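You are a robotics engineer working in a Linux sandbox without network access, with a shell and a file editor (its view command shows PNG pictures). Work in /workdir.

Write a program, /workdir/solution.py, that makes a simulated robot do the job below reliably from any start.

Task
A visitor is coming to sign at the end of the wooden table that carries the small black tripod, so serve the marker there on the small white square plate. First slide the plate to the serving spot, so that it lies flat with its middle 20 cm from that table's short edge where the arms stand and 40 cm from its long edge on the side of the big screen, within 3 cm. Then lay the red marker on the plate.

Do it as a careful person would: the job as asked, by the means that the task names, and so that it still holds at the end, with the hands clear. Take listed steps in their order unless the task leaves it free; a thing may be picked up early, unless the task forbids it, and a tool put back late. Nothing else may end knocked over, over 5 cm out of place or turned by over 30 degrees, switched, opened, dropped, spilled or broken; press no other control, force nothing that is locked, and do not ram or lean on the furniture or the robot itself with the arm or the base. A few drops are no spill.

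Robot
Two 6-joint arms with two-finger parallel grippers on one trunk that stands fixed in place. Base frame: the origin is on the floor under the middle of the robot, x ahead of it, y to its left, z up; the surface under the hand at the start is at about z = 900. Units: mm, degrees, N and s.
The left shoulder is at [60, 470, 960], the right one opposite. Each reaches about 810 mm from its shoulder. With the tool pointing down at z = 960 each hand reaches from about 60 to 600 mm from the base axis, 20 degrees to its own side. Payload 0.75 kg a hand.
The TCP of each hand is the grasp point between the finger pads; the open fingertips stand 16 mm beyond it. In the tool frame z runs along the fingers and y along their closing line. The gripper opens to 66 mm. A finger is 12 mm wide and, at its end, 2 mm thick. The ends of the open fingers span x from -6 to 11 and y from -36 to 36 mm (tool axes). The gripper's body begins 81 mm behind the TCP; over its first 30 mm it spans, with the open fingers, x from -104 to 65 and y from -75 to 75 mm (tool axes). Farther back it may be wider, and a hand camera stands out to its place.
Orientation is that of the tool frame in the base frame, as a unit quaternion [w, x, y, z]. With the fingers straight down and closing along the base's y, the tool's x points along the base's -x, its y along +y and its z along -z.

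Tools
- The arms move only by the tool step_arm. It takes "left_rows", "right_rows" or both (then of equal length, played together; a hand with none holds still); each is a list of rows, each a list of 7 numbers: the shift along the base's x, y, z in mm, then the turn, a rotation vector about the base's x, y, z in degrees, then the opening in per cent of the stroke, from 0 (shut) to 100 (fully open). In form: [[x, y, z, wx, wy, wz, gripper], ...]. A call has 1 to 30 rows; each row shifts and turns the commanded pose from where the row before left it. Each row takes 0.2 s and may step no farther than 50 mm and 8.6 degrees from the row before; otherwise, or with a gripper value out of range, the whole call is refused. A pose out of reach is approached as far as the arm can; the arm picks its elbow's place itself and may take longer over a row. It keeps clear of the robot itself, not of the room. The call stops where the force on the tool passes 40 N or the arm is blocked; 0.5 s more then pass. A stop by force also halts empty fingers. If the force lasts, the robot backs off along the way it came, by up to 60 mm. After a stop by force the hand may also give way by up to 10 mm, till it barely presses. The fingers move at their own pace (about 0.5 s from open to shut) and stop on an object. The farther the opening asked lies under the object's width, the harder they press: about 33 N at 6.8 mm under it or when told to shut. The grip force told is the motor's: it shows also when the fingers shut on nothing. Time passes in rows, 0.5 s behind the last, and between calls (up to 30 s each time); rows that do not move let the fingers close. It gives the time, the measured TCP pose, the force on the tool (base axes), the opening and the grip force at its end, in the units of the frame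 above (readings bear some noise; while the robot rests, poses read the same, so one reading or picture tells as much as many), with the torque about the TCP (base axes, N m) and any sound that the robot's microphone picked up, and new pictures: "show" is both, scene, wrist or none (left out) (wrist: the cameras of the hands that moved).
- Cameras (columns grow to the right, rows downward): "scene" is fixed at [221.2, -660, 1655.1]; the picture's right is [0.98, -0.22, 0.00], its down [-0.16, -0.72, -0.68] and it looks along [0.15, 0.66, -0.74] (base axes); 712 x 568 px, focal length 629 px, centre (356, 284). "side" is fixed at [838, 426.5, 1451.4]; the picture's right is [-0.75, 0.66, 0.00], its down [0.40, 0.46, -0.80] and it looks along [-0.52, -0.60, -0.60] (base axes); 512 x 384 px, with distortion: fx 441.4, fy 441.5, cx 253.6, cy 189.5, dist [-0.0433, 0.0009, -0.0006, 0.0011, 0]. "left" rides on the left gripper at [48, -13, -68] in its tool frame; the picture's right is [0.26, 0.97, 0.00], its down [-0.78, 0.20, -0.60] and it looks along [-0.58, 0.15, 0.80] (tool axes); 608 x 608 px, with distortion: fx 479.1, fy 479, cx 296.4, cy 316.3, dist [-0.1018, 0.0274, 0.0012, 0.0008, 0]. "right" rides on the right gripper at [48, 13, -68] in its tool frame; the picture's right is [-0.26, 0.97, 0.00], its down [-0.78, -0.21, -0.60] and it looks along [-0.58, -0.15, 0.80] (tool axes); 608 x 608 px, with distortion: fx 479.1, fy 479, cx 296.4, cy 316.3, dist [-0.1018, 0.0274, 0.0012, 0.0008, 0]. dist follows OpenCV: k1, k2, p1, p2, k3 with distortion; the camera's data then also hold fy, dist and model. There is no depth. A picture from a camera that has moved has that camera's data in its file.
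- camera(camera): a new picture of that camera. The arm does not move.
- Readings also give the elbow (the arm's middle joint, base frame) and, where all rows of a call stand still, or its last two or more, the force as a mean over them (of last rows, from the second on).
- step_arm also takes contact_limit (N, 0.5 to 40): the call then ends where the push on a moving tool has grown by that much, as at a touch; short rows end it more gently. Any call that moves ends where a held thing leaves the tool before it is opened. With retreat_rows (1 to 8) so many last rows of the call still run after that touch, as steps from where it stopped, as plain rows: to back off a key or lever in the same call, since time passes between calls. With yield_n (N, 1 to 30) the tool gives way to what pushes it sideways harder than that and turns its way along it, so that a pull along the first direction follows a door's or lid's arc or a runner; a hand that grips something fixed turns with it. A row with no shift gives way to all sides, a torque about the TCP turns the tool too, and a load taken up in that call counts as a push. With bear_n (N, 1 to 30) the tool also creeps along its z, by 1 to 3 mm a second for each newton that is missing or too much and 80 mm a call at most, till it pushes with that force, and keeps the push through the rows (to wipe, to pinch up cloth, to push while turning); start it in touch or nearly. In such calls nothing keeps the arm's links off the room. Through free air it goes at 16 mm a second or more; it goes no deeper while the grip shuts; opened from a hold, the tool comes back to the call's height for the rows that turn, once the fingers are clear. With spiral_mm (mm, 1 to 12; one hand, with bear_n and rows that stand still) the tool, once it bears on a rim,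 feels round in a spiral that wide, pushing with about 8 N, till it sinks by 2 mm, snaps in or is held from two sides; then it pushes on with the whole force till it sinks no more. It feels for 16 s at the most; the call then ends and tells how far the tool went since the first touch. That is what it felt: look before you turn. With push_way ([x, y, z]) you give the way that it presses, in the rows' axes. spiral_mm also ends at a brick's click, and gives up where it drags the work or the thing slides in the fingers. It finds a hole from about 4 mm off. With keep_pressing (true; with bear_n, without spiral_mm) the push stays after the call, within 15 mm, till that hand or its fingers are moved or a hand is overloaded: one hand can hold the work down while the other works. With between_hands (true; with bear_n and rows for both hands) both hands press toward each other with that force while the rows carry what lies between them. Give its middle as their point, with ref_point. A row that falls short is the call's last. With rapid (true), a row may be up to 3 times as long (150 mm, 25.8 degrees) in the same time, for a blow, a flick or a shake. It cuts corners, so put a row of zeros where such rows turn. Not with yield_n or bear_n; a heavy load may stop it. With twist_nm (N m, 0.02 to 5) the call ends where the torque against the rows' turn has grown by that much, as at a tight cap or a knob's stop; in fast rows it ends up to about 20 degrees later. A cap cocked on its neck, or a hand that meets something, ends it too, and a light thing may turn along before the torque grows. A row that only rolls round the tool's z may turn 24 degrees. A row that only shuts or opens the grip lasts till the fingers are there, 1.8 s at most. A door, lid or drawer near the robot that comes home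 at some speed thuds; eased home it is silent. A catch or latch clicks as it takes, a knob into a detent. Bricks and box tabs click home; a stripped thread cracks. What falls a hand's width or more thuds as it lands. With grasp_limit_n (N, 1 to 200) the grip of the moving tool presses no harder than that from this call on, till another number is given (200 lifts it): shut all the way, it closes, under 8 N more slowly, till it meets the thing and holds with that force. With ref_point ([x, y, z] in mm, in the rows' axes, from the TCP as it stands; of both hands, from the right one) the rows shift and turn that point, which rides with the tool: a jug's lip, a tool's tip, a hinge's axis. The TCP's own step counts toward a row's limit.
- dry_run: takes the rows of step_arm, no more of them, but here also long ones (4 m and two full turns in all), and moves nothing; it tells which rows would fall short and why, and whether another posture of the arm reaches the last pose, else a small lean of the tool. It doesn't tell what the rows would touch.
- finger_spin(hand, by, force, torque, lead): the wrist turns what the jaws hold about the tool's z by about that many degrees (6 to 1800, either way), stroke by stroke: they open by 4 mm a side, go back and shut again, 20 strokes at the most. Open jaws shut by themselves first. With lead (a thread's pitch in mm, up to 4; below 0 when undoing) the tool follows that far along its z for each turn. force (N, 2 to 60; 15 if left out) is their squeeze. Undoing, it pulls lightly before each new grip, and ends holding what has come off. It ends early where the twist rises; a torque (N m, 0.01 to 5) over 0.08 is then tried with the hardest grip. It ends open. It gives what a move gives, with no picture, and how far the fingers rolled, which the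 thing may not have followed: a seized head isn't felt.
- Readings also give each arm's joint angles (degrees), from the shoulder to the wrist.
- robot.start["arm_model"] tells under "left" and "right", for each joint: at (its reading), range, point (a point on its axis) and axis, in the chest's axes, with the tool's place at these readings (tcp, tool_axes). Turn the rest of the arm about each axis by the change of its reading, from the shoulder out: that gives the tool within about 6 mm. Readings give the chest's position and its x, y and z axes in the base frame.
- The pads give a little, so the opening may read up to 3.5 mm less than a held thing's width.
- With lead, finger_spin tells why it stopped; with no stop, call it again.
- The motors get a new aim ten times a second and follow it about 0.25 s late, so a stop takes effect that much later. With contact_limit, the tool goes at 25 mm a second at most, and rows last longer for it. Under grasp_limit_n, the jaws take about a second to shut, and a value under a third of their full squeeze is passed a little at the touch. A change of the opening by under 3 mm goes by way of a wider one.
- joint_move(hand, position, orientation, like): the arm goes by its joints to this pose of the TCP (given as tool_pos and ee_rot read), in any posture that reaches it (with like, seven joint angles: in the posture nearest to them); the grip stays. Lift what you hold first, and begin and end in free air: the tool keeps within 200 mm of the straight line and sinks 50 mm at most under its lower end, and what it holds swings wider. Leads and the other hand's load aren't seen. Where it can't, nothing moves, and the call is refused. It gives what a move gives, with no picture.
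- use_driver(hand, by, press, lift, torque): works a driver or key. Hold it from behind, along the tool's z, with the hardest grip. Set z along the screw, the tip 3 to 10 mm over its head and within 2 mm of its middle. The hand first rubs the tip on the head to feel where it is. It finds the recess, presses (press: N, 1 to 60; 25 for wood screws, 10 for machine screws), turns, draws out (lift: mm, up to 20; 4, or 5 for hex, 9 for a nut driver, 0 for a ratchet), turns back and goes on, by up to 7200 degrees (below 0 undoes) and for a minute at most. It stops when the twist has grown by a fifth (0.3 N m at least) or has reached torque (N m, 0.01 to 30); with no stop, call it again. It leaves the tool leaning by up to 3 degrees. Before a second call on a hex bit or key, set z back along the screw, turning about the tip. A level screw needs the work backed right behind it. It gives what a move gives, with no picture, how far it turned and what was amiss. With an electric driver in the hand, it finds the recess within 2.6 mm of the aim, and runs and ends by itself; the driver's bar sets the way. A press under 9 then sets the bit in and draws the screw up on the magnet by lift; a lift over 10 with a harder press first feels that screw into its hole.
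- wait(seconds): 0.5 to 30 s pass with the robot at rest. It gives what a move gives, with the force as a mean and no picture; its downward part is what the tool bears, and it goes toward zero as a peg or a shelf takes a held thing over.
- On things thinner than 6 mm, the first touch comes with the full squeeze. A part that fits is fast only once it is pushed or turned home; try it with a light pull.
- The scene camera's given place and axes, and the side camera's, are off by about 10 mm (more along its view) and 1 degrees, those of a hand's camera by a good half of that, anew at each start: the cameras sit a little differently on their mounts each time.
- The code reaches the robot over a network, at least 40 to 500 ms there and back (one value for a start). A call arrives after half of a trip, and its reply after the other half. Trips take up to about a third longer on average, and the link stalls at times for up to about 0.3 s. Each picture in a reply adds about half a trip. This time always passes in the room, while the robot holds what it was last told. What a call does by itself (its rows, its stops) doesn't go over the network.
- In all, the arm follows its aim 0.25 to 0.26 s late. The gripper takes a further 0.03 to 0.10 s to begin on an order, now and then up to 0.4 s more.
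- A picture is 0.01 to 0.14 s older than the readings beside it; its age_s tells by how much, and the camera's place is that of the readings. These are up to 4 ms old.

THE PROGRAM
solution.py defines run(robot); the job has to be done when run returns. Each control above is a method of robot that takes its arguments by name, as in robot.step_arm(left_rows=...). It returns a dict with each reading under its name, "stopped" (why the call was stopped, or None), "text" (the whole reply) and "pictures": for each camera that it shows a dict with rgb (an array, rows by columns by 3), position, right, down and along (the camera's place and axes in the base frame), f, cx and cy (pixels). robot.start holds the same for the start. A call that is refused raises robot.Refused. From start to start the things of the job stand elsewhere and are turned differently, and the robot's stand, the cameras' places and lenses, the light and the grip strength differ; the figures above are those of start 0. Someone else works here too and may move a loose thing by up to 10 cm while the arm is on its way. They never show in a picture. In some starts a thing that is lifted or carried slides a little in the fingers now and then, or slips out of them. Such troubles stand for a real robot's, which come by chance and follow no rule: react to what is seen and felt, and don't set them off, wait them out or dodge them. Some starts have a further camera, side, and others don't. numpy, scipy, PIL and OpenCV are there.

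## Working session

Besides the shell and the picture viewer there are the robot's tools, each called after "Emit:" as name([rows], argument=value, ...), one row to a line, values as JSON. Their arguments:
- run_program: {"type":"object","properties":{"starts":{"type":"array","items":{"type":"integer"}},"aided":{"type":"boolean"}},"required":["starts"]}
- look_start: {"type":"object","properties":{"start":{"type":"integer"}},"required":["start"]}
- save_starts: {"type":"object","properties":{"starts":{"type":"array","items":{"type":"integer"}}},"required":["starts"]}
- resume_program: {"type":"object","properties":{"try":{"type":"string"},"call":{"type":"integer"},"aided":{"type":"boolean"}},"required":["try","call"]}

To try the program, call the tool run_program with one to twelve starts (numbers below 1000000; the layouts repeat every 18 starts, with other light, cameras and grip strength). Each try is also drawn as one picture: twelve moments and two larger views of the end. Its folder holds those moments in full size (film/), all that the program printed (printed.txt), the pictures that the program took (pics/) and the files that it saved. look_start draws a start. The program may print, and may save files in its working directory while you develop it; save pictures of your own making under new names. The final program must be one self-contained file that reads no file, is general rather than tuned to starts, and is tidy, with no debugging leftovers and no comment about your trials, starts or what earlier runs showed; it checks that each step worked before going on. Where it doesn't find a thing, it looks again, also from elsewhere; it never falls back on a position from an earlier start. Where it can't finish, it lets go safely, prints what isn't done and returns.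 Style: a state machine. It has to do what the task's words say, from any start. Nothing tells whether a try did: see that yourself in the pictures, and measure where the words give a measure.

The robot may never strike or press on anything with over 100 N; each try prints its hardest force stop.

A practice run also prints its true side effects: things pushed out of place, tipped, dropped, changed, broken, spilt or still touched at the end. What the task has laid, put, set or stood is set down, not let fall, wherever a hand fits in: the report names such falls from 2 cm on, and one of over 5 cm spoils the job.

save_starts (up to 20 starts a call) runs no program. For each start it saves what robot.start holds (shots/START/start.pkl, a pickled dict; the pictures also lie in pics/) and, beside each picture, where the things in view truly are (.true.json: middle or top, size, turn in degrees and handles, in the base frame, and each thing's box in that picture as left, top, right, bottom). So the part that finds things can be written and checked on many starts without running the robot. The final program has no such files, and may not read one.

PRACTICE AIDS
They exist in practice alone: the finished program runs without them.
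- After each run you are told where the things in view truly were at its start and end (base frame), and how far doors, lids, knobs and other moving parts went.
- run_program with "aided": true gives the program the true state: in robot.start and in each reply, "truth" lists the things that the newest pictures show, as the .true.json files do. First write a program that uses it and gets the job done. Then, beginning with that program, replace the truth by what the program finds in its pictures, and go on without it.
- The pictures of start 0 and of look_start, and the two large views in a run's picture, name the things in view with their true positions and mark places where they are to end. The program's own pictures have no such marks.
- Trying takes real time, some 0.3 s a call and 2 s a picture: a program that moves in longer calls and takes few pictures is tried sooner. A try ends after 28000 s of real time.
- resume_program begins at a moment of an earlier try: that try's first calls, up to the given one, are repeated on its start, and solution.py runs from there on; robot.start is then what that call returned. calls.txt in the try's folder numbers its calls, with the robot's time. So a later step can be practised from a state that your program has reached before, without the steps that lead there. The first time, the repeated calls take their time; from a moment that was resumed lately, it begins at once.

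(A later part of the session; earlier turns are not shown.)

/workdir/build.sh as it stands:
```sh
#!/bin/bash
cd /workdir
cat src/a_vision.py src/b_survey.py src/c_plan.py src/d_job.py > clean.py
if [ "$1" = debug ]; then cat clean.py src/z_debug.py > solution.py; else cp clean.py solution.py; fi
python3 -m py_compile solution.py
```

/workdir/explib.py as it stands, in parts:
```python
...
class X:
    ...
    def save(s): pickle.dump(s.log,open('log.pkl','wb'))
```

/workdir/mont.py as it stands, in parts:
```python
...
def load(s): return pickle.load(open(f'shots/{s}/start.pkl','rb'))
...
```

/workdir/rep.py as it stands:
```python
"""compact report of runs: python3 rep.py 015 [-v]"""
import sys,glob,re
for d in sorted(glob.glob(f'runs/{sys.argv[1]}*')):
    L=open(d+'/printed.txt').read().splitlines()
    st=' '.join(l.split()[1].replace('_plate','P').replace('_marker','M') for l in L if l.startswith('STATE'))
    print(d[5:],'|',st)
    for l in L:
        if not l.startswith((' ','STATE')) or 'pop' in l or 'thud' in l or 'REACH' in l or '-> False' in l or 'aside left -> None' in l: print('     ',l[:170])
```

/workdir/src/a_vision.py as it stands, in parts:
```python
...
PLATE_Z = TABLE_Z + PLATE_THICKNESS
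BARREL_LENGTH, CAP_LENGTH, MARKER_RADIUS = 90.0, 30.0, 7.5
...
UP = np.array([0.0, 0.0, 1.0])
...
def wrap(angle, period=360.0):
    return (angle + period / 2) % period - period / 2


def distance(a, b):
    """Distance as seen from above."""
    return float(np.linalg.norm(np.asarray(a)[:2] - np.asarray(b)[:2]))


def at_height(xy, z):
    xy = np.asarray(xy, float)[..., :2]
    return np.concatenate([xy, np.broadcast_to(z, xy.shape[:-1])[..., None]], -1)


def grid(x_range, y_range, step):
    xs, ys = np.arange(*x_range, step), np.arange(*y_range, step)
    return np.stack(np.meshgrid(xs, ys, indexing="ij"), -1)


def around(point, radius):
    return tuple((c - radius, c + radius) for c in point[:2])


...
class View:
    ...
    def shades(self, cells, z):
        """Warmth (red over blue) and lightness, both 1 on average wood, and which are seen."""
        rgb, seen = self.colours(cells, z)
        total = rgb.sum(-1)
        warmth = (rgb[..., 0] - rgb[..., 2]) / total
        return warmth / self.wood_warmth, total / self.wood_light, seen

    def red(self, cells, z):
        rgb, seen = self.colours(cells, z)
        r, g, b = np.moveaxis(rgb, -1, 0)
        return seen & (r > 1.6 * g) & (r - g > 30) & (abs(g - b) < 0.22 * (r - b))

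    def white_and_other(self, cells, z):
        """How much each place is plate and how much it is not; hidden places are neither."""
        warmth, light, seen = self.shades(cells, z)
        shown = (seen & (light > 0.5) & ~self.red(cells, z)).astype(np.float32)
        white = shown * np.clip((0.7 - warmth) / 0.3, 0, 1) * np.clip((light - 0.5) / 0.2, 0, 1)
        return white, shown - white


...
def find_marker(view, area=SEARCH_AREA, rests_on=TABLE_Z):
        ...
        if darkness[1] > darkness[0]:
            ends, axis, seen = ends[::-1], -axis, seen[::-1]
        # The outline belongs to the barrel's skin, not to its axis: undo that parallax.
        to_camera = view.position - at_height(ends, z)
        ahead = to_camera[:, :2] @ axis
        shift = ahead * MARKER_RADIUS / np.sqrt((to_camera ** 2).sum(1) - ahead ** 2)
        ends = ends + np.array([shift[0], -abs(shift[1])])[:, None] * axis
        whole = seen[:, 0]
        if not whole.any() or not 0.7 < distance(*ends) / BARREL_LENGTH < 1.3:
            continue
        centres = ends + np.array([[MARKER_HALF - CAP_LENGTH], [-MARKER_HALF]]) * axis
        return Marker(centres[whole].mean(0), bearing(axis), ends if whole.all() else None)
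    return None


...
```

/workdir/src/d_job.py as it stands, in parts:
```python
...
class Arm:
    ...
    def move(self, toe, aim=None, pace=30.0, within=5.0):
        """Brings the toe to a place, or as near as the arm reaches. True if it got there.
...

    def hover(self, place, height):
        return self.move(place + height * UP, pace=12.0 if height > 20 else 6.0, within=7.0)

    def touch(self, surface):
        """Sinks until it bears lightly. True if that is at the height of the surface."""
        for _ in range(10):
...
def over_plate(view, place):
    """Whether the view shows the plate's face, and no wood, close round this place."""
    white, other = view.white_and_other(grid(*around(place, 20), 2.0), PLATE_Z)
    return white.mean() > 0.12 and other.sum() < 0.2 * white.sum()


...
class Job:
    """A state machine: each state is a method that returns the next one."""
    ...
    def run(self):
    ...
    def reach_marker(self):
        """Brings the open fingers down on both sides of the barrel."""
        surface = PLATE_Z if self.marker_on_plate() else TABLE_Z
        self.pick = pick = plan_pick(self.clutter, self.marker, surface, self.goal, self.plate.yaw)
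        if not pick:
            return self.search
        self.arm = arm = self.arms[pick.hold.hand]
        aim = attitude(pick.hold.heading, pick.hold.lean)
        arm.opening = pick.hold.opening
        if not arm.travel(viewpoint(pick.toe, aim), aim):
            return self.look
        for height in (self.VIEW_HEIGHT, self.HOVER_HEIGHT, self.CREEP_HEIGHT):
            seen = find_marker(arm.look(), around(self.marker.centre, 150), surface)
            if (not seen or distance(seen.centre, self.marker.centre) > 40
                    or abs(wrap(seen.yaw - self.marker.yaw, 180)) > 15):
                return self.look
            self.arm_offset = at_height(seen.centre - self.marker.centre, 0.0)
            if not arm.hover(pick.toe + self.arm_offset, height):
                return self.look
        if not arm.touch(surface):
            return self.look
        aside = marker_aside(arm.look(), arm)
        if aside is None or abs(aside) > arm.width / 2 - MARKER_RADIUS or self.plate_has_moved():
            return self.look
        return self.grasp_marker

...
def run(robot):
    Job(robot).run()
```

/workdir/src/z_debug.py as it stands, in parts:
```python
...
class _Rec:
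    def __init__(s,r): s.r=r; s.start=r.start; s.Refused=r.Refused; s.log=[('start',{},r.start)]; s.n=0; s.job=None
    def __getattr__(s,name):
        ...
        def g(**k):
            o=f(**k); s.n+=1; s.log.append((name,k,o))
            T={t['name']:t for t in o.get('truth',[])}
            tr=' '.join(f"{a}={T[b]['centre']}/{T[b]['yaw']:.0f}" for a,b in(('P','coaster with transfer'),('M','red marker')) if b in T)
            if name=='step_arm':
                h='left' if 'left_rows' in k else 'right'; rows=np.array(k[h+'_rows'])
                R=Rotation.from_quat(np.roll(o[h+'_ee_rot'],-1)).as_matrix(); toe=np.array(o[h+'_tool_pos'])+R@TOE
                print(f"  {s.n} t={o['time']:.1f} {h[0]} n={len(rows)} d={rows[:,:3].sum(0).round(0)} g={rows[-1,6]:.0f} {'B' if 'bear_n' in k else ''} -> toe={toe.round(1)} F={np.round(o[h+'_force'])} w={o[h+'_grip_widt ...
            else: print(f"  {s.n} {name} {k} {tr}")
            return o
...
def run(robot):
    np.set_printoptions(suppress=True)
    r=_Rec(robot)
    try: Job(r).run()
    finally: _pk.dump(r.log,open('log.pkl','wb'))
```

View /workdir/pics/t.png

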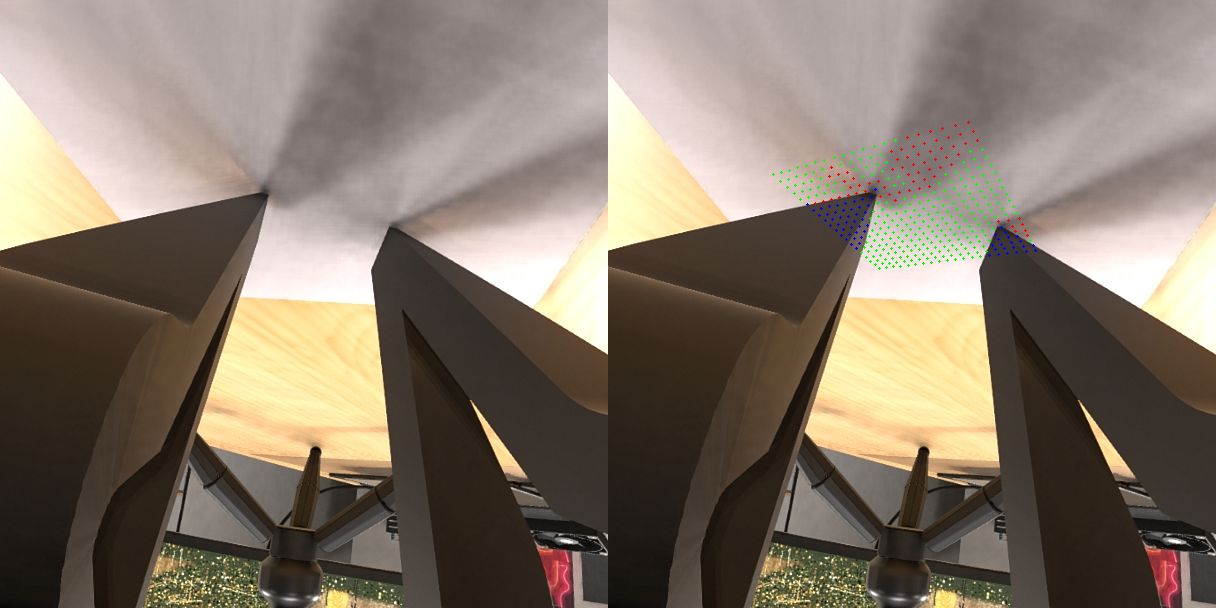

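```bash
cd /workdir && python3 - <<'E'
def sub(path, a, b):
    s=open(path).read(); assert s.count(a)==1, (s.count(a),a); open(path,'w').write(s.replace(a,b))
D='src/d_job.py'
sub(D,'''    """Whether the view shows the plate's face, and no wood, close round this place."""
    white, other = view.white_and_other(grid(*around(place, 20), 2.0), PLATE_Z)
    return white.mean() > 0.12 and other.sum() < 0.2 * white.sum()
''','''    """Whether the view shows the plate's face, lit or shaded, and little wood round this place."""
    cells = grid(*around(place, 20), 2.0)
    warmth, light, seen = view.shades(cells, PLATE_Z)
    shown = seen & (light > 0.45) & ~view.red(cells, PLATE_Z)
    plate, wood = np.mean(shown & (warmth < 0.7)), np.mean(shown & (warmth >= 0.7))
    return plate > 0.1 and wood < 0.4 * plate
''')
sub('src/z_debug.py',"s.log.append((name,k,o))","s.log.append((name,k,{a:b for a,b in o.items() if a!='pictures'}))")
sub('src/z_debug.py',"s.log=[('start',{},r.start)]","s.log=[('start',{},{a:b for a,b in r.start.items() if a!='pictures'})]")
# keep the tool's reply short: the trace goes to a file, only the program's own lines are printed
sub('src/z_debug.py','''    try: Job(r).run()
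    finally: _pk.dump(r.log,open('log.pkl','wb'))''','''    import contextlib,io
    buf=io.StringIO()
    try:
        with contextlib.redirect_stdout(buf): Job(r).run()
    finally:
        _pk.dump(r.log,open('log.pkl','wb')); open('trace.txt','w').write(buf.getvalue())
        print(buf.getvalue().splitlines()[-1])''')
E
sed -i "s#/printed.txt#/trace.txt#" rep.py; ./build.sh debug; df -h /workdir | tail -1
```

```text
/dev/vda        252G  2.1G   80G   3% /
```

Emit:
run_program(starts=[7,1,4,10], aided=true)

```text
start 7: the program ran to its end; ended at 264 s after 155 calls; force stops 0; side effects: none; picture: runs/019_start7/film.png
truly, at the start (base frame, mm): coaster with transfer middle [607.0, -216.0, 903.0], turned -21.0 degrees; maple table top top [500.0, -110.0, 900.0], turned -90.0 degrees; red marker middle [706.0, 230.0, 907.0], turned -74.0 degrees; depth camera middle [504.0, 237.0, 919.0], turned -74.0 degrees; marker cap middle [648.0, 213.0, 907.0], turned -74.0 degrees
truly, at the end (base frame, mm): coaster with transfer middle [555.0, 55.0, 903.0], turned -21.0 degrees; maple table top top [500.0, -110.0, 900.0], turned -90.0 degrees; red marker middle [706.0, 230.0, 907.0], turned -74.0 degrees; depth camera middle [504.0, 237.0, 919.0], turned -74.0 degrees; delivery slip middle [522.0, 522.0, 900.0], its own corners [[480.0, 622.0, 900.0], [505.0, 414.0, 901.0], [565.0, 421.0, 901.0], [539.0, 630.0, 900.0]], 100% lying open; marker cap middle [648.0, 213.0, 907.0], turned -74.0 degrees; keypad ent key middle [704.0, 336.0, 921.0], slid to -0.0 (shut 0.0, open 4.0); keypad point key middle [705.0, 355.0, 921.0], slid to -0.0 (shut 0.0, open 4.0); keypad zero key middle [705.0, 383.0, 921.0], slid to -0.0 (shut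 0.0, open 4.0); table tripod second leg middle [717.0, -161.0, 940.0], turned to -0.0 degrees (shut 0.0, open 48.0); wireless keyboard middle [593.0, 570.0, 907.0], turned -87.0 degrees; right key middle [706.0, 418.0, 921.0], slid to -0.0 (shut 0.0, open 4.0); keypad tab key middle [728.0, 335.0, 921.0], slid to -0.0 (shut 0.0, open 4.0); keypad three key middle [728.0, 354.0, 921.0], slid to -0.0 (shut 0.0, open 4.0); down key middle [707.0, 437.0, 921.0], slid to -0.0 (shut 0.0, open 4.0)
truly, parts that move: table tripod second leg turns from 0 (shut) to 48 (open) degrees: -0 at the start, -0 to -0 on the way, -0 at the end; keypad ent key slides from 0 (shut) to 4 (open) mm: -0 at the start, -0 to -0 on the way, -0 at the end; keypad point key slides from 0 (shut) to 4 (open) mm: -0 at the start, -0 to -0 on the way, -0 at the end; keypad zero key slides from 0 (shut) to 4 (open) mm: -0 at the start, -0 to -0 on the way, -0 at the end; right key slides from 0 (shut) to 4 (open) mm: -0 at the start, -0 to -0 on the way, -0 at the end; keypad tab key slides from 0 (shut) to 4 (open) mm: -0 at the start, -0 to -0 on the way, -0 at the end; keypad three key slides from 0 (shut) to 4 (open) mm: -0 at the start, -0 to -0 on the way, -0 at the end; down key slides from 0 (shut) to 4 (open) mm: -0 at the start, -0 to -0 on the way, -0 at the end
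Not done: the marker is not known to lie on the middle of the plate.

start 1: the program ran to its end; ended at 131 s after 87 calls; force stops 0; side effects: none; picture: runs/019_start1/film.png
truly, at the start (base frame, mm): coaster with transfer middle [436.0, -250.0, 903.0], turned -10.0 degrees; maple table top top [450.0, -160.0, 900.0], turned -90.0 degrees; red marker middle [656.0, 180.0, 907.0], turned -74.0 degrees; depth camera middle [454.0, 187.0, 919.0], turned -74.0 degrees; marker cap middle [598.0, 163.0, 907.0], turned -74.0 degrees; table tripod second leg middle [667.0, -211.0, 940.0], turned to -0.0 degrees (shut 0.0, open 48.0); table tripod middle [727.0, -175.0, 1007.0], turned -90.0 degrees
truly, at the end (base frame, mm): coaster with transfer middle [499.0, -5.0, 903.0], turned -12.0 degrees; maple table top top [450.0, -160.0, 900.0], turned -90.0 degrees; red marker middle [501.0, -13.0, 913.0], turned -136.0 degrees; depth camera middle [454.0, 187.0, 919.0], turned -74.0 degrees; delivery slip middle [472.0, 472.0, 900.0], its own corners [[430.0, 572.0, 900.0], [455.0, 364.0, 901.0], [515.0, 371.0, 901.0], [489.0, 580.0, 900.0]], 100% lying open; marker cap middle [459.0, 30.0, 913.0], turned -136.0 degrees; keypad ent key middle [654.0, 286.0, 921.0], slid to -0.0 (shut 0.0, open 4.0); keypad point key middle [655.0, 305.0, 921.0], slid to -0.0 (shut 0.0, open 4.0); wireless keyboard middle [543.0, 520.0, 907.0], turned -87.0 degrees; keypad zero key middle [655.0, 333.0, 921.0], slid to -0.0 (shut 0.0, open 4.0); table tripod second leg middle [667.0, -211.0, 940.0], turned to -0.0 degrees (shut 0.0, open 48.0); right key middle [656.0, 368.0, 921.0], slid to -0.0 (shut 0.0, open 4.0); keypad tab key middle [678.0,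 285.0, 921.0], slid to -0.0 (shut 0.0, open 4.0); keypad three key middle [678.0, 304.0, 921.0], slid to -0.0 (shut 0.0, open 4.0); keypad two key middle [679.0, 323.0, 921.0], slid to -0.0 (shut 0.0, open 4.0); keypad one key middle [679.0, 342.0, 921.0], slid to -0.0 (shut 0.0, open 4.0)
truly, parts that move: table tripod second leg turns from 0 (shut) to 48 (open) degrees: -0 at the start, -0 to -0 on the way, -0 at the end; keypad ent key slides from 0 (shut) to 4 (open) mm: -0 at the start, -0 to -0 on the way, -0 at the end; keypad point key slides from 0 (shut) to 4 (open) mm: -0 at the start, -0 to -0 on the way, -0 at the end; keypad zero key slides from 0 (shut) to 4 (open) mm: -0 at the start, -0 to -0 on the way, -0 at the end; right key slides from 0 (shut) to 4 (open) mm: -0 at the start, -0 to -0 on the way, -0 at the end; keypad tab key slides from 0 (shut) to 4 (open) mm: -0 at the start, -0 to -0 on the way, -0 at the end; keypad three key slides from 0 (shut) to 4 (open) mm: -0 at the start, -0 to -0 on the way, -0 at the end; keypad two key slides from 0 (shut) to 4 (open) mm: -0 at the start, -0 to -0 on the way, -0 at the end
Done: the plate lies 6 mm from the spot, the marker 6 mm from its middle.

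start 4: the program ran to its end; ended at 146 s after 87 calls; force stops 0; side effects: none; picture: runs/019_start4/film.png
truly, at the start (base frame, mm): coaster with transfer middle [330.0, -175.0, 903.0], turned 73.0 degrees; maple table top top [400.0, -210.0, 900.0], turned -90.0 degrees; red marker middle [606.0, 130.0, 907.0], turned -74.0 degrees; depth camera middle [404.0, 137.0, 919.0], turned -74.0 degrees; marker cap middle [548.0, 113.0, 907.0], turned -74.0 degrees; table tripod second leg middle [617.0, -261.0, 940.0], turned to -0.0 degrees (shut 0.0, open 48.0); table tripod middle [677.0, -225.0, 1007.0], turned -90.0 degrees; table tripod first leg middle [668.0, -156.0, 940.0], turned to -0.0 degrees (shut 0.0, open 48.0); keypad ent key middle [604.0, 236.0, 921.0], slid to -0.0 (shut 0.0, open 4.0); keypad point key middle [605.0, 255.0, 921.0], slid to -0.0 (shut 0.0, open 4.0); keypad tab key middle [628.0, 235.0, 921.0], slid to -0.0 (shut 0.0, open 4.0); delivery slip middle [422.0, 422.0, 900.0], its own corners [[380.0, 522.0, 900.0], [405.0, 314.0, 901.0], [465.0, 321.0, 901.0], [439.0, 530.0, 900.0]], 100% lying open; keypad zero key middle [605.0, 283.0, 921.0], slid to -0.0 (shut 0.0, open 4.0); keypad three key middle [628.0, 254.0, 921.0], slid to -0.0 (shut 0.0, open 4.0); keypad two key middle [629.0, 273.0, 921.0], slid to -0.0 (shut 0.0, open 4.0); keypad sum key middle [651.0, 235.0, 921.0], slid to -0.0 (shut 0.0, open 4.0)
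truly, at the end (base frame, mm): coaster with transfer middle [449.0, -52.0, 903.0], turned 73.0 degrees; maple table top top [400.0, -210.0, 900.0], turned -90.0 degrees; red marker middle [455.0, -47.0, 913.0], turned -139.0 degrees; depth camera middle [404.0, 137.0, 919.0], turned -74.0 degrees; delivery slip middle [422.0, 422.0, 900.0], its own corners [[380.0, 522.0, 900.0], [405.0, 314.0, 901.0], [465.0, 321.0, 901.0], [439.0, 530.0, 900.0]], 100% lying open; wireless keyboard middle [493.0, 470.0, 907.0], turned -87.0 degrees; keypad zero key middle [605.0, 283.0, 921.0], slid to -0.0 (shut 0.0, open 4.0); keypad point key middle [605.0, 255.0, 921.0], slid to -0.0 (shut 0.0, open 4.0); table tripod second leg middle [617.0, -261.0, 940.0], turned to -0.0 degrees (shut 0.0, open 48.0); keypad ent key middle [604.0, 236.0, 921.0], slid to -0.0 (shut 0.0, open 4.0); right key middle [606.0, 318.0, 921.0], slid to -0.0 (shut 0.0, open 4.0); down key middle [607.0, 337.0, 921.0], slid to -0.0 (shut 0.0, open 4.0); left key middle [607.0, 356.0, 921.0], slid to -0.0 (shut 0.0, open 4.0); marker cap middle [415.0, -2.0, 913.0], turned -139.0 degrees; right ctrl key middle [608.0, 387.0, 921.0], slid to -0.0 (shut 0.0, open 4.0); keypad two key middle [629.0, 273.0, 921.0], slid to -0.0 (shut 0.0, open 4.0)
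truly, parts that move: table tripod second leg turns from 0 (shut) to 48 (open) degrees: -0 at the start, -0 to -0 on the way, -0 at the end; table tripod first leg turns from 0 (shut) to 48 (open) degrees: -0 at the start, -0 to -0 on the way, -0 at the end; keypad ent key slides from 0 (shut) to 4 (open) mm: -0 at the start, -0 to -0 on the way, -0 at the end; keypad point key slides from 0 (shut) to 4 (open) mm: -0 at the start, -0 to -0 on the way, -0 at the end; keypad tab key slides from 0 (shut) to 4 (open) mm: -0 at the start, -0 to -0 on the way, -0 at the end; keypad zero key slides from 0 (shut) to 4 (open) mm: -0 at the start, -0 to -0 on the way, -0 at the end; keypad three key slides from 0 (shut) to 4 (open) mm: -0 at the start, -0 to -0 on the way, -0 at the end; keypad two key slides from 0 (shut) to 4 (open) mm: -0 at the start, -0 to -0 on the way, -0 at the end
Done: the plate lies 2 mm from the spot, the marker 11 mm from its middle.

start 10: the program ran to its end; ended at 127 s after 86 calls; force stops 0; side effects: none; picture: runs/019_start10/film.png
truly, at the start (base frame, mm): coaster with transfer middle [402.0, -210.0, 903.0], turned -136.0 degrees; maple table top top [400.0, -110.0, 900.0], turned -90.0 degrees; red marker middle [606.0, 230.0, 907.0], turned -74.0 degrees; depth camera middle [404.0, 237.0, 919.0], turned -74.0 degrees; table tripod second leg middle [617.0, -161.0, 940.0], turned to -0.0 degrees (shut 0.0, open 48.0); marker cap middle [548.0, 213.0, 907.0], turned -74.0 degrees; table tripod middle [677.0, -125.0, 1007.0], turned -90.0 degrees; table tripod first leg middle [669.0, -56.0, 940.0], turned to -0.0 degrees (shut 0.0, open 48.0); keypad ent key middle [604.0, 336.0, 921.0], slid to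 -0.0 (shut 0.0, open 4.0); keypad point key middle [605.0, 355.0, 921.0], slid to -0.0 (shut 0.0, open 4.0); table tripod third leg middle [741.0, -153.0, 940.0], turned to -0.0 degrees (shut 0.0, open 48.0); keypad tab key middle [628.0, 335.0, 921.0], slid to -0.0 (shut 0.0, open 4.0)
truly, at the end (base frame, mm): coaster with transfer middle [449.0, 46.0, 903.0], turned -137.0 degrees; maple table top top [400.0, -110.0, 900.0], turned -90.0 degrees; red marker middle [446.0, 26.0, 913.0], turned -158.0 degrees; depth camera middle [404.0, 237.0, 919.0], turned -74.0 degrees; marker cap middle [423.0, 82.0, 913.0], turned -158.0 degrees; delivery slip middle [422.0, 522.0, 900.0], its own corners [[379.0, 623.0, 900.0], [405.0, 414.0, 901.0], [465.0, 421.0, 901.0], [439.0, 630.0, 900.0]], 100% lying open; keypad ent key middle [604.0, 336.0, 921.0], slid to -0.0 (shut 0.0, open 4.0); keypad point key middle [605.0, 355.0, 921.0], slid to -0.0 (shut 0.0, open 4.0); keypad zero key middle [605.0, 384.0, 921.0], slid to -0.0 (shut 0.0, open 4.0); keypad tab key middle [628.0, 335.0, 921.0], slid to -0.0 (shut 0.0, open 4.0); keypad three key middle [628.0, 354.0, 921.0], slid to -0.0 (shut 0.0, open 4.0); right key middle [606.0, 418.0, 921.0], slid to -0.0 (shut 0.0, open 4.0); keypad two key middle [629.0, 373.0, 921.0], slid to -0.0 (shut 0.0, open 4.0); table tripod second leg middle [617.0, -161.0, 940.0], turned to -0.0 degrees (shut 0.0, open 48.0); down key middle [607.0, 437.0, 921.0], slid to -0.0 (shut 0.0, open 4.0); keypad one key middle [629.0, 392.0, 921.0], slid to -0.0 (shut 0.0, open 4.0)
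truly, parts that move: table tripod second leg turns from 0 (shut) to 48 (open) degrees: -0 at the start, -0 to -0 on the way, -0 at the end; table tripod first leg turns from 0 (shut) to 48 (open) degrees: -0 at the start, -0 to -0 on the way, -0 at the end; keypad ent key slides from 0 (shut) to 4 (open) mm: -0 at the start, -0 to -0 on the way, -0 at the end; keypad point key slides from 0 (shut) to 4 (open) mm: -0 at the start, -0 to -0 on the way, -0 at the end; table tripod third leg turns from 0 (shut) to 48 (open) degrees: -0 at the start, -0 to -0 on the way, -0 at the end; keypad tab key slides from 0 (shut) to 4 (open) mm: -0 at the start, -0 to -0 on the way, -0 at the end; keypad zero key slides from 0 (shut) to 4 (open) mm: -0 at the start, -0 to -0 on the way, -0 at the end; keypad three key slides from 0 (shut) to 4 (open) mm: -0 at the start, -0 to -0 on the way, -0 at the end
Done: the plate lies 6 mm from the spot, the marker 14 mm from its middle.
```

```bash
cd /workdir && python3 rep.py 019; awk '/STATE reach_marker/{c++} c>=1&&c<=2' runs/019_start7/trace.txt | cut -c1-210 | head -48; ls runs/019_start7 runs/019_start7/pics | head -20
```

```text
019_start1 | survey look reachP slideP look reachM graspM carryM layM look finish
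      Done: the plate lies 6 mm from the spot, the marker 6 mm from its middle.
019_start10 | survey look reachP slideP look reachM graspM carryM layM look finish
      Done: the plate lies 6 mm from the spot, the marker 14 mm from its middle.
019_start4 | survey look reachP slideP look reachM look reachM graspM carryM layM look finish
      Done: the plate lies 2 mm from the spot, the marker 11 mm from its middle.
019_start7 | survey look reachP slideP look reachP slideP look reachM look reachM look reachM look reachM look reachM look reachM look reachM look reachM look give_up
      Not done: the marker is not known to lie on the middle of the plate.
STATE reach_marker
     plan_pick  -> Pick(hold=Hold(hand='left', heading=-19.090935829860484, lean=42, opening=66.0), toe=([705.3, 229.8, 900. ]), ahead=10, lay_heading=-50.07773108554122)
  72 t=114.9 l n=15 d=[289. -18. -56.] g=100  -> toe=[616.5 261.3 990.7] F=[-18.   8.  -2.] w=65.8  
  73 camera {'camera': 'left'} P=[555.0, 55.0, 903.0]/-21 M=[706.0, 230.0, 907.0]/-74
     find_marker left [696.4 222.9] 15
  74 t=118.8 l n=14 d=[ 94. -33. -49.] g=100  -> toe=[712.3 226.3 940.7] F=[-32.  12.  -5.] w=65.8  
  75 camera {'camera': 'left'} P=[555.0, 55.0, 903.0]/-21 M=[706.0, 230.0, 907.0]/-74
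     find_marker left -> None
STATE look
  76 t=121.3 l n=8 d=[-48.  19.  80.] g=100  -> toe=[669.4 243.5 998.5] F=[ 24. -10.   3.] w=65.8  
  77 t=125.3 l n=16 d=[-338.   34.   52.] g=100  -> toe=[ 324.   285.5 1076.7] F=[15. -8.  7.] w=65.8  
  78 t=130.0 r n=20 d=[ 14. 406.   1.] g=100  -> toe=[ 321.  -284.5 1061.3] F=[-10.  -9.  -9.] w=66.0  
  79 camera {'camera': 'scene'} P=[555.0, 55.0, 903.0]/-21 M=[706.0, 230.0, 907.0]/-74
  80 camera {'camera': 'side'} P=[555.0, 55.0, 903.0]/-21 M=[706.0, 230.0, 907.0]/-74
  81 camera {'camera': 'left'} P=[555.0, 55.0, 903.0]/-21 M=[706.0, 230.0, 907.0]/-74
  82 camera {'camera': 'right'} P=[555.0, 55.0, 903.0]/-21 M=[706.0, 230.0, 907.0]/-74
     find_plate scene [555.  55.] 70
     find_plate side [555.  52.] 70
     find_plate left [567.  46.] 70
     find_plate right [540.  64.] 75
     find_marker scene [689.4 225.6] 16
     find_marker side [687.5 224.4] 16
     find_marker left [705.8 223.8] 15
     find_marker right -> None
STATE reach_marker
     plan_pick  -> Pick(hold=Hold(hand='left', heading=-19.09005555894754, lean=42, opening=66.0), toe=([705.3, 229.8, 900. ]), ahead=10, lay_heading=-50.07773108554122)
  83 t=138.7 l n=15 d=[293. -20. -83.] g=100  -> toe=[617.  260.1 992.1] F=[-19.   6.  -2.] w=65.8  
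  84 camera {'camera': 'left'} P=[555.0, 55.0, 903.0]/-21 M=[706.0, 230.0, 907.0]/-74
     find_marker left [696.1 222.9] 15
  85 t=142.6 l n=14 d=[ 93. -32. -50.] g=100  -> toe=[711.7 228.  938.7] F=[-32.  11.  -5.] w=65.8  
  86 t=144.4 l n=5 d=[2. 0. 8.] g=100  -> toe=[714.6 230.1 946.6] F=[-32.  12.  -5.] w=65.8  
  87 camera {'camera': 'left'} P=[555.0, 55.0, 903.0]/-21 M=[706.0, 230.0, 907.0]/-74
     find_marker left -> None
STATE look
  88 t=147.1 l n=8 d=[-50.  17.  74.] g=100  -> toe=[ 669.8  244.5 1001.9] F=[ 27. -11.   4.] w=65.8  
  89 t=151.1 l n=16 d=[-338.   34.   49.] g=100  -> toe=[ 322.6  285.5 1075.4] F=[14. -9.  7.] w=65.8  
  90 camera {'camera': 'scene'} P=[555.0, 55.0, 903.0]/-21 M=[706.0, 230.0, 907.0]/-74
  91 camera {'camera': 'side'} P=[555.0, 55.0, 903.0]/-21 M=[706.0, 230.0, 907.0]/-74
  92 camera {'camera': 'left'} P=[555.0, 55.0, 903.0]/-21 M=[706.0, 230.0, 907.0]/-74
  93 camera {'camera': 'right'} P=[555.0, 55.0, 903.0]/-21 M=[706.0, 230.0, 907.0]/-74
     find_plate scene [555.  55.] 70
     find_plate side [555.  52.] 70
     find_plate left [570.  46.] 70
     find_plate right [540.  64.] 75
     find_marker scene [689.4 225.6] 16
     find_marker side [687.5 224.4] 16
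     find_marker left [707.  223.9] 15
     find_marker right [686.8 240.6] 38
runs/019_start7:
calls.txt
film
film.png
log.pkl
pics
printed.txt
solution.py
trace.txt

runs/019_start7/pics:
000_left.json
000_left.png
000_right.json
000_right.png
000_scene.json
000_scene.png
000_side.json
000_side.png
001_scene.json
```

```bash
cd /workdir && ls runs/019_start7/pics | grep -v json | tr '\n' ' ' | cut -c1-900; cat runs/019_start7/pics/000_left.json; echo; awk '/STATE reach_marker/{c++} c==1' runs/019_start4/trace.txt | cut -c1-190 | head -16
```

```text
000_left.png 000_right.png 000_scene.png 000_side.png 001_scene.png 002_side.png 003_left.png 004_right.png 008_scene.png 009_side.png 010_left.png 011_right.png 014_right.png 016_right.png 023_right.png 026_right.png 027_scene.png 028_side.png 031_right.png 032_scene.png 033_side.png 043_scene.png 044_side.png 045_left.png 046_right.png 049_left.png 051_left.png 056_left.png 059_left.png 060_scene.png 061_side.png 063_left.png 064_scene.png 065_side.png 067_left.png 068_scene.png 069_side.png 082_scene.png 083_side.png 084_left.png 085_right.png 088_left.png 090_left.png 096_scene.png 097_side.png 098_left.png 099_right.png 102_left.png 105_left.png 109_scene.png 110_side.png 111_left.png 112_right.png 114_left.png 118_left.png 121_scene.png 122_side.png 123_left.png 124_right.png 126_left.png 129_left.png 132_scene.png 133_side.png 134_left.png 135_right.png 137_left.png 141_left.png 1
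{"position": [224.1, 88.1, 1135.8], "right": [-0.2548, 0.967, 0.0114], "down": [0.7794, 0.1983, 0.5943], "along": [0.5723, 0.1603, -0.8042], "f": 479.1, "cx": 296.4, "cy": 316.3, "fy": 479.0, "dist": [-0.1018, 0.0274, 0.0012, 0.0008, 0], "model": "radial", "age_s": 0.126}
STATE reach_marker
     plan_pick  -> Pick(hold=Hold(hand='left', heading=-4.243196195623, lean=36, opening=66.0), toe=([604.1, 128.4, 900. ]), ahead=10, lay_heading=-53.86913468949301)
  39 t=64.3 l n=14 d=[ 196. -154.  -70.] g=100  -> toe=[520.2 133.9 988.2] F=[-14.  15.  -4.] w=65.7  
  40 camera {'camera': 'left'} P=[447.0, -54.0, 903.0]/73 M=[606.0, 130.0, 907.0]/-74
     find_marker left [602.6 117.5] 9
  41 t=68.3 l n=14 d=[ 99.  -7. -46.] g=100  -> toe=[619.5 122.6 943.7] F=[-28.  21.  -7.] w=65.7  
  42 camera {'camera': 'left'} P=[447.0, -54.0, 903.0]/73 M=[606.0, 130.0, 907.0]/-74
     find_marker left -> None
STATE look
  43 t=71.1 l n=8 d=[-43.  30.  77.] g=100  -> toe=[ 581.5  149.5 1000.2] F=[ 23. -17.   3.] w=65.7  
  44 t=74.7 l n=14 d=[-251.  133.   50.] g=100  -> toe=[ 323.1  287.5 1073.6] F=[14. -9.  7.] w=65.7  
  45 camera {'camera': 'scene'} P=[447.0, -54.0, 903.0]/73 M=[606.0, 130.0, 907.0]/-74
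  46 camera {'camera': 'side'} P=[447.0, -54.0, 903.0]/73 M=[606.0, 130.0, 907.0]/-74
  47 camera {'camera': 'left'} P=[447.0, -54.0, 903.0]/73 M=[606.0, 130.0, 907.0]/-74
  48 camera {'camera': 'right'} P=[447.0, -54.0, 903.0]/73 M=[606.0, 130.0, 907.0]/-74
     find_plate scene [444. -56.] 75
```

```bash
cd /workdir && cat > lg.py <<'E'
import pickle,glob,json,numpy as np
from PIL import Image
class Log:
    def __init__(s,run):
        s.dir=run if run.startswith('runs') else f'runs/{run}'
        s.L=pickle.load(open(s.dir+'/log.pkl','rb'))
        files=[f for f in sorted(glob.glob(s.dir+'/pics/*.png')) if '/000_' not in f]
        s.files=dict(zip([i for i,l in enumerate(s.L) if l[0]=='camera'],files))
    def pic(s,i):
        f=s.files[i]; p=json.load(open(f[:-3]+'json')); p['rgb']=np.array(Image.open(f).convert('RGB')); return s.L[i][1]['camera'],p
    def readings(s,i):
        r={}
        for l in s.L[:i+1]: r.update(l[2])
        return r
    def truth(s,i): return {t['name']:t for t in s.L[i][2].get('truth',[])}
E
cat > sh.py <<'E'
"""sh.py RUN:idx,idx RUN:idx ..."""
import sys
from lg import *
from PIL import ImageDraw
items=[(Log(a.split(':')[0]),int(i)) for a in sys.argv[1:] for i in a.split(':')[1].split(',')]
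cols=min(4,len(items)); S=380 if cols>2 else 560
im=Image.new('RGB',(cols*S,S*((len(items)+cols-1)//cols))); d=ImageDraw.Draw(im)
for k,(L,i) in enumerate(items):
    a=Image.fromarray(L.pic(i)[1]['rgb']); a.thumbnail((S,S))
    im.paste(a,(k%cols*S,k//cols*S)); d.text((k%cols*S+3,k//cols*S+3),f'{L.dir[5:]} {i}',fill='cyan')
im.save('pics/t.png')
E
python3 sh.py 019_start7:73,75 019_start4:40,42
```

```text
(no output)
```

View /workdir/pics/t.png

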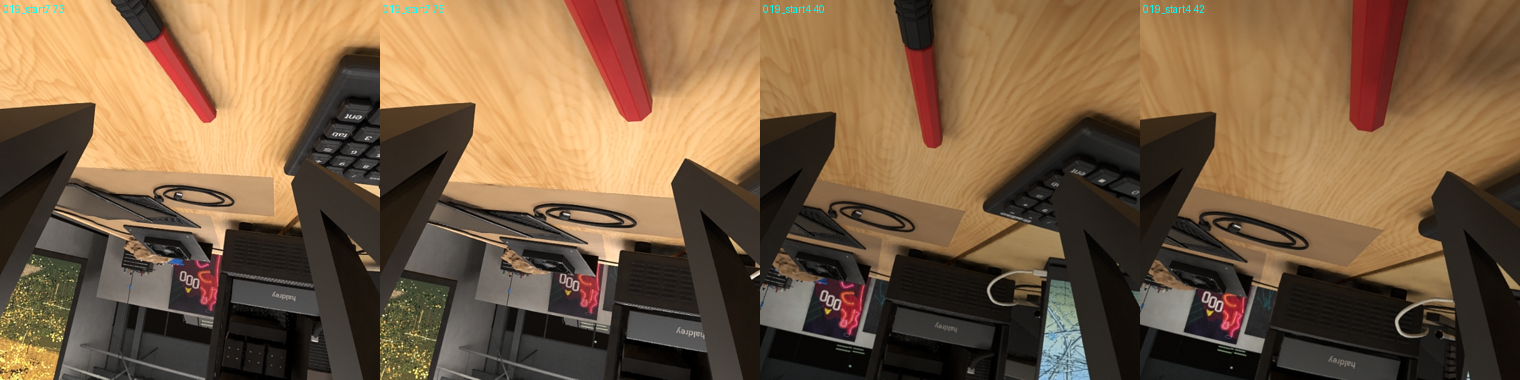

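```bash
cd /workdir && python3 - <<'E'
def sub(path, a, b):
    s=open(path).read(); assert s.count(a)==1, (s.count(a),a); open(path,'w').write(s.replace(a,b))
A,D='src/a_vision.py','src/d_job.py'
sub(A,'''        if not whole.any() or not 0.7 < distance(*ends) / BARREL_LENGTH < 1.3:
''','''        shortest = 0.7 if whole.all() else 0.45
        if not whole.any() or not shortest < distance(*ends) / BARREL_LENGTH < 1.3:
''')
sub(D,'''    def hover(self, place, height):
        return self.move(place + height * UP, pace=12.0 if height > 20 else 6.0, within=7.0)
''','''    def hover(self, place, height):
        """Comes down to a height over a place; while high, it stays a little short of it."""
        short = at_height(0.6 * max(height - 15, 0.0) * self.aim[:, 2], 0.0)
        return self.move(place + height * UP - short, pace=12.0 if height > 20 else 6.0, within=7.0)
''')
sub(D,'''            if (not seen or distance(seen.centre, self.marker.centre) > 40
                    or abs(wrap(seen.yaw - self.marker.yaw, 180)) > 15):
                return self.look
            self.arm_offset = at_height(seen.centre - self.marker.centre, 0.0)
''','''            if seen:
                if (distance(seen.centre, self.marker.centre) > 40
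                        or abs(wrap(seen.yaw - self.marker.yaw, 180)) > 15):
                    return self.look
                self.arm_offset = at_height(seen.centre - self.marker.centre, 0.0)
            elif height == self.VIEW_HEIGHT:
                return self.look
''')
E
./build.sh debug; grep -n "toe=\[ *3[0-9.]* *-6" runs/019_*/trace.txt runs/015_*/printed.txt| cut -c1-140 | head; grep -n "camera': 'right'" runs/019_start7/trace.txt | cut -c1-40 | head -12 | tr '\n' ' '; python3 sh.py 019_start7:68,69,70,71
```

```text
runs/019_start7/trace.txt:125:  67 t=107.2 r n=20 d=[ -10. -397.  -26.] g=100  -> toe=[ 308.  -673.5 1058.1] F=[-9.  9. -8.] w=66.0  
11:  4 camera {'camera': 'right'} P=[607 22:  10 camera {'camera': 'right'} P=[60 34:  12 camera {'camera': 'right'} P=[60 37:  14 camera {'camera': 'right'} P=[60 43:  19 camera {'camera': 'right'} P=[60 47:  21 camera {'camera': 'right'} P=[56 54:  25 camera {'camera': 'right'} P=[52 71:  38 camera {'camera': 'right'} P=[51 129:  71 camera {'camera': 'right'} P=[5 153:  82 camera {'camera': 'right'} P=[5 177:  93 camera {'camera': 'right'} P=[5 201:  104 camera {'camera': 'right'} P=[ 
```

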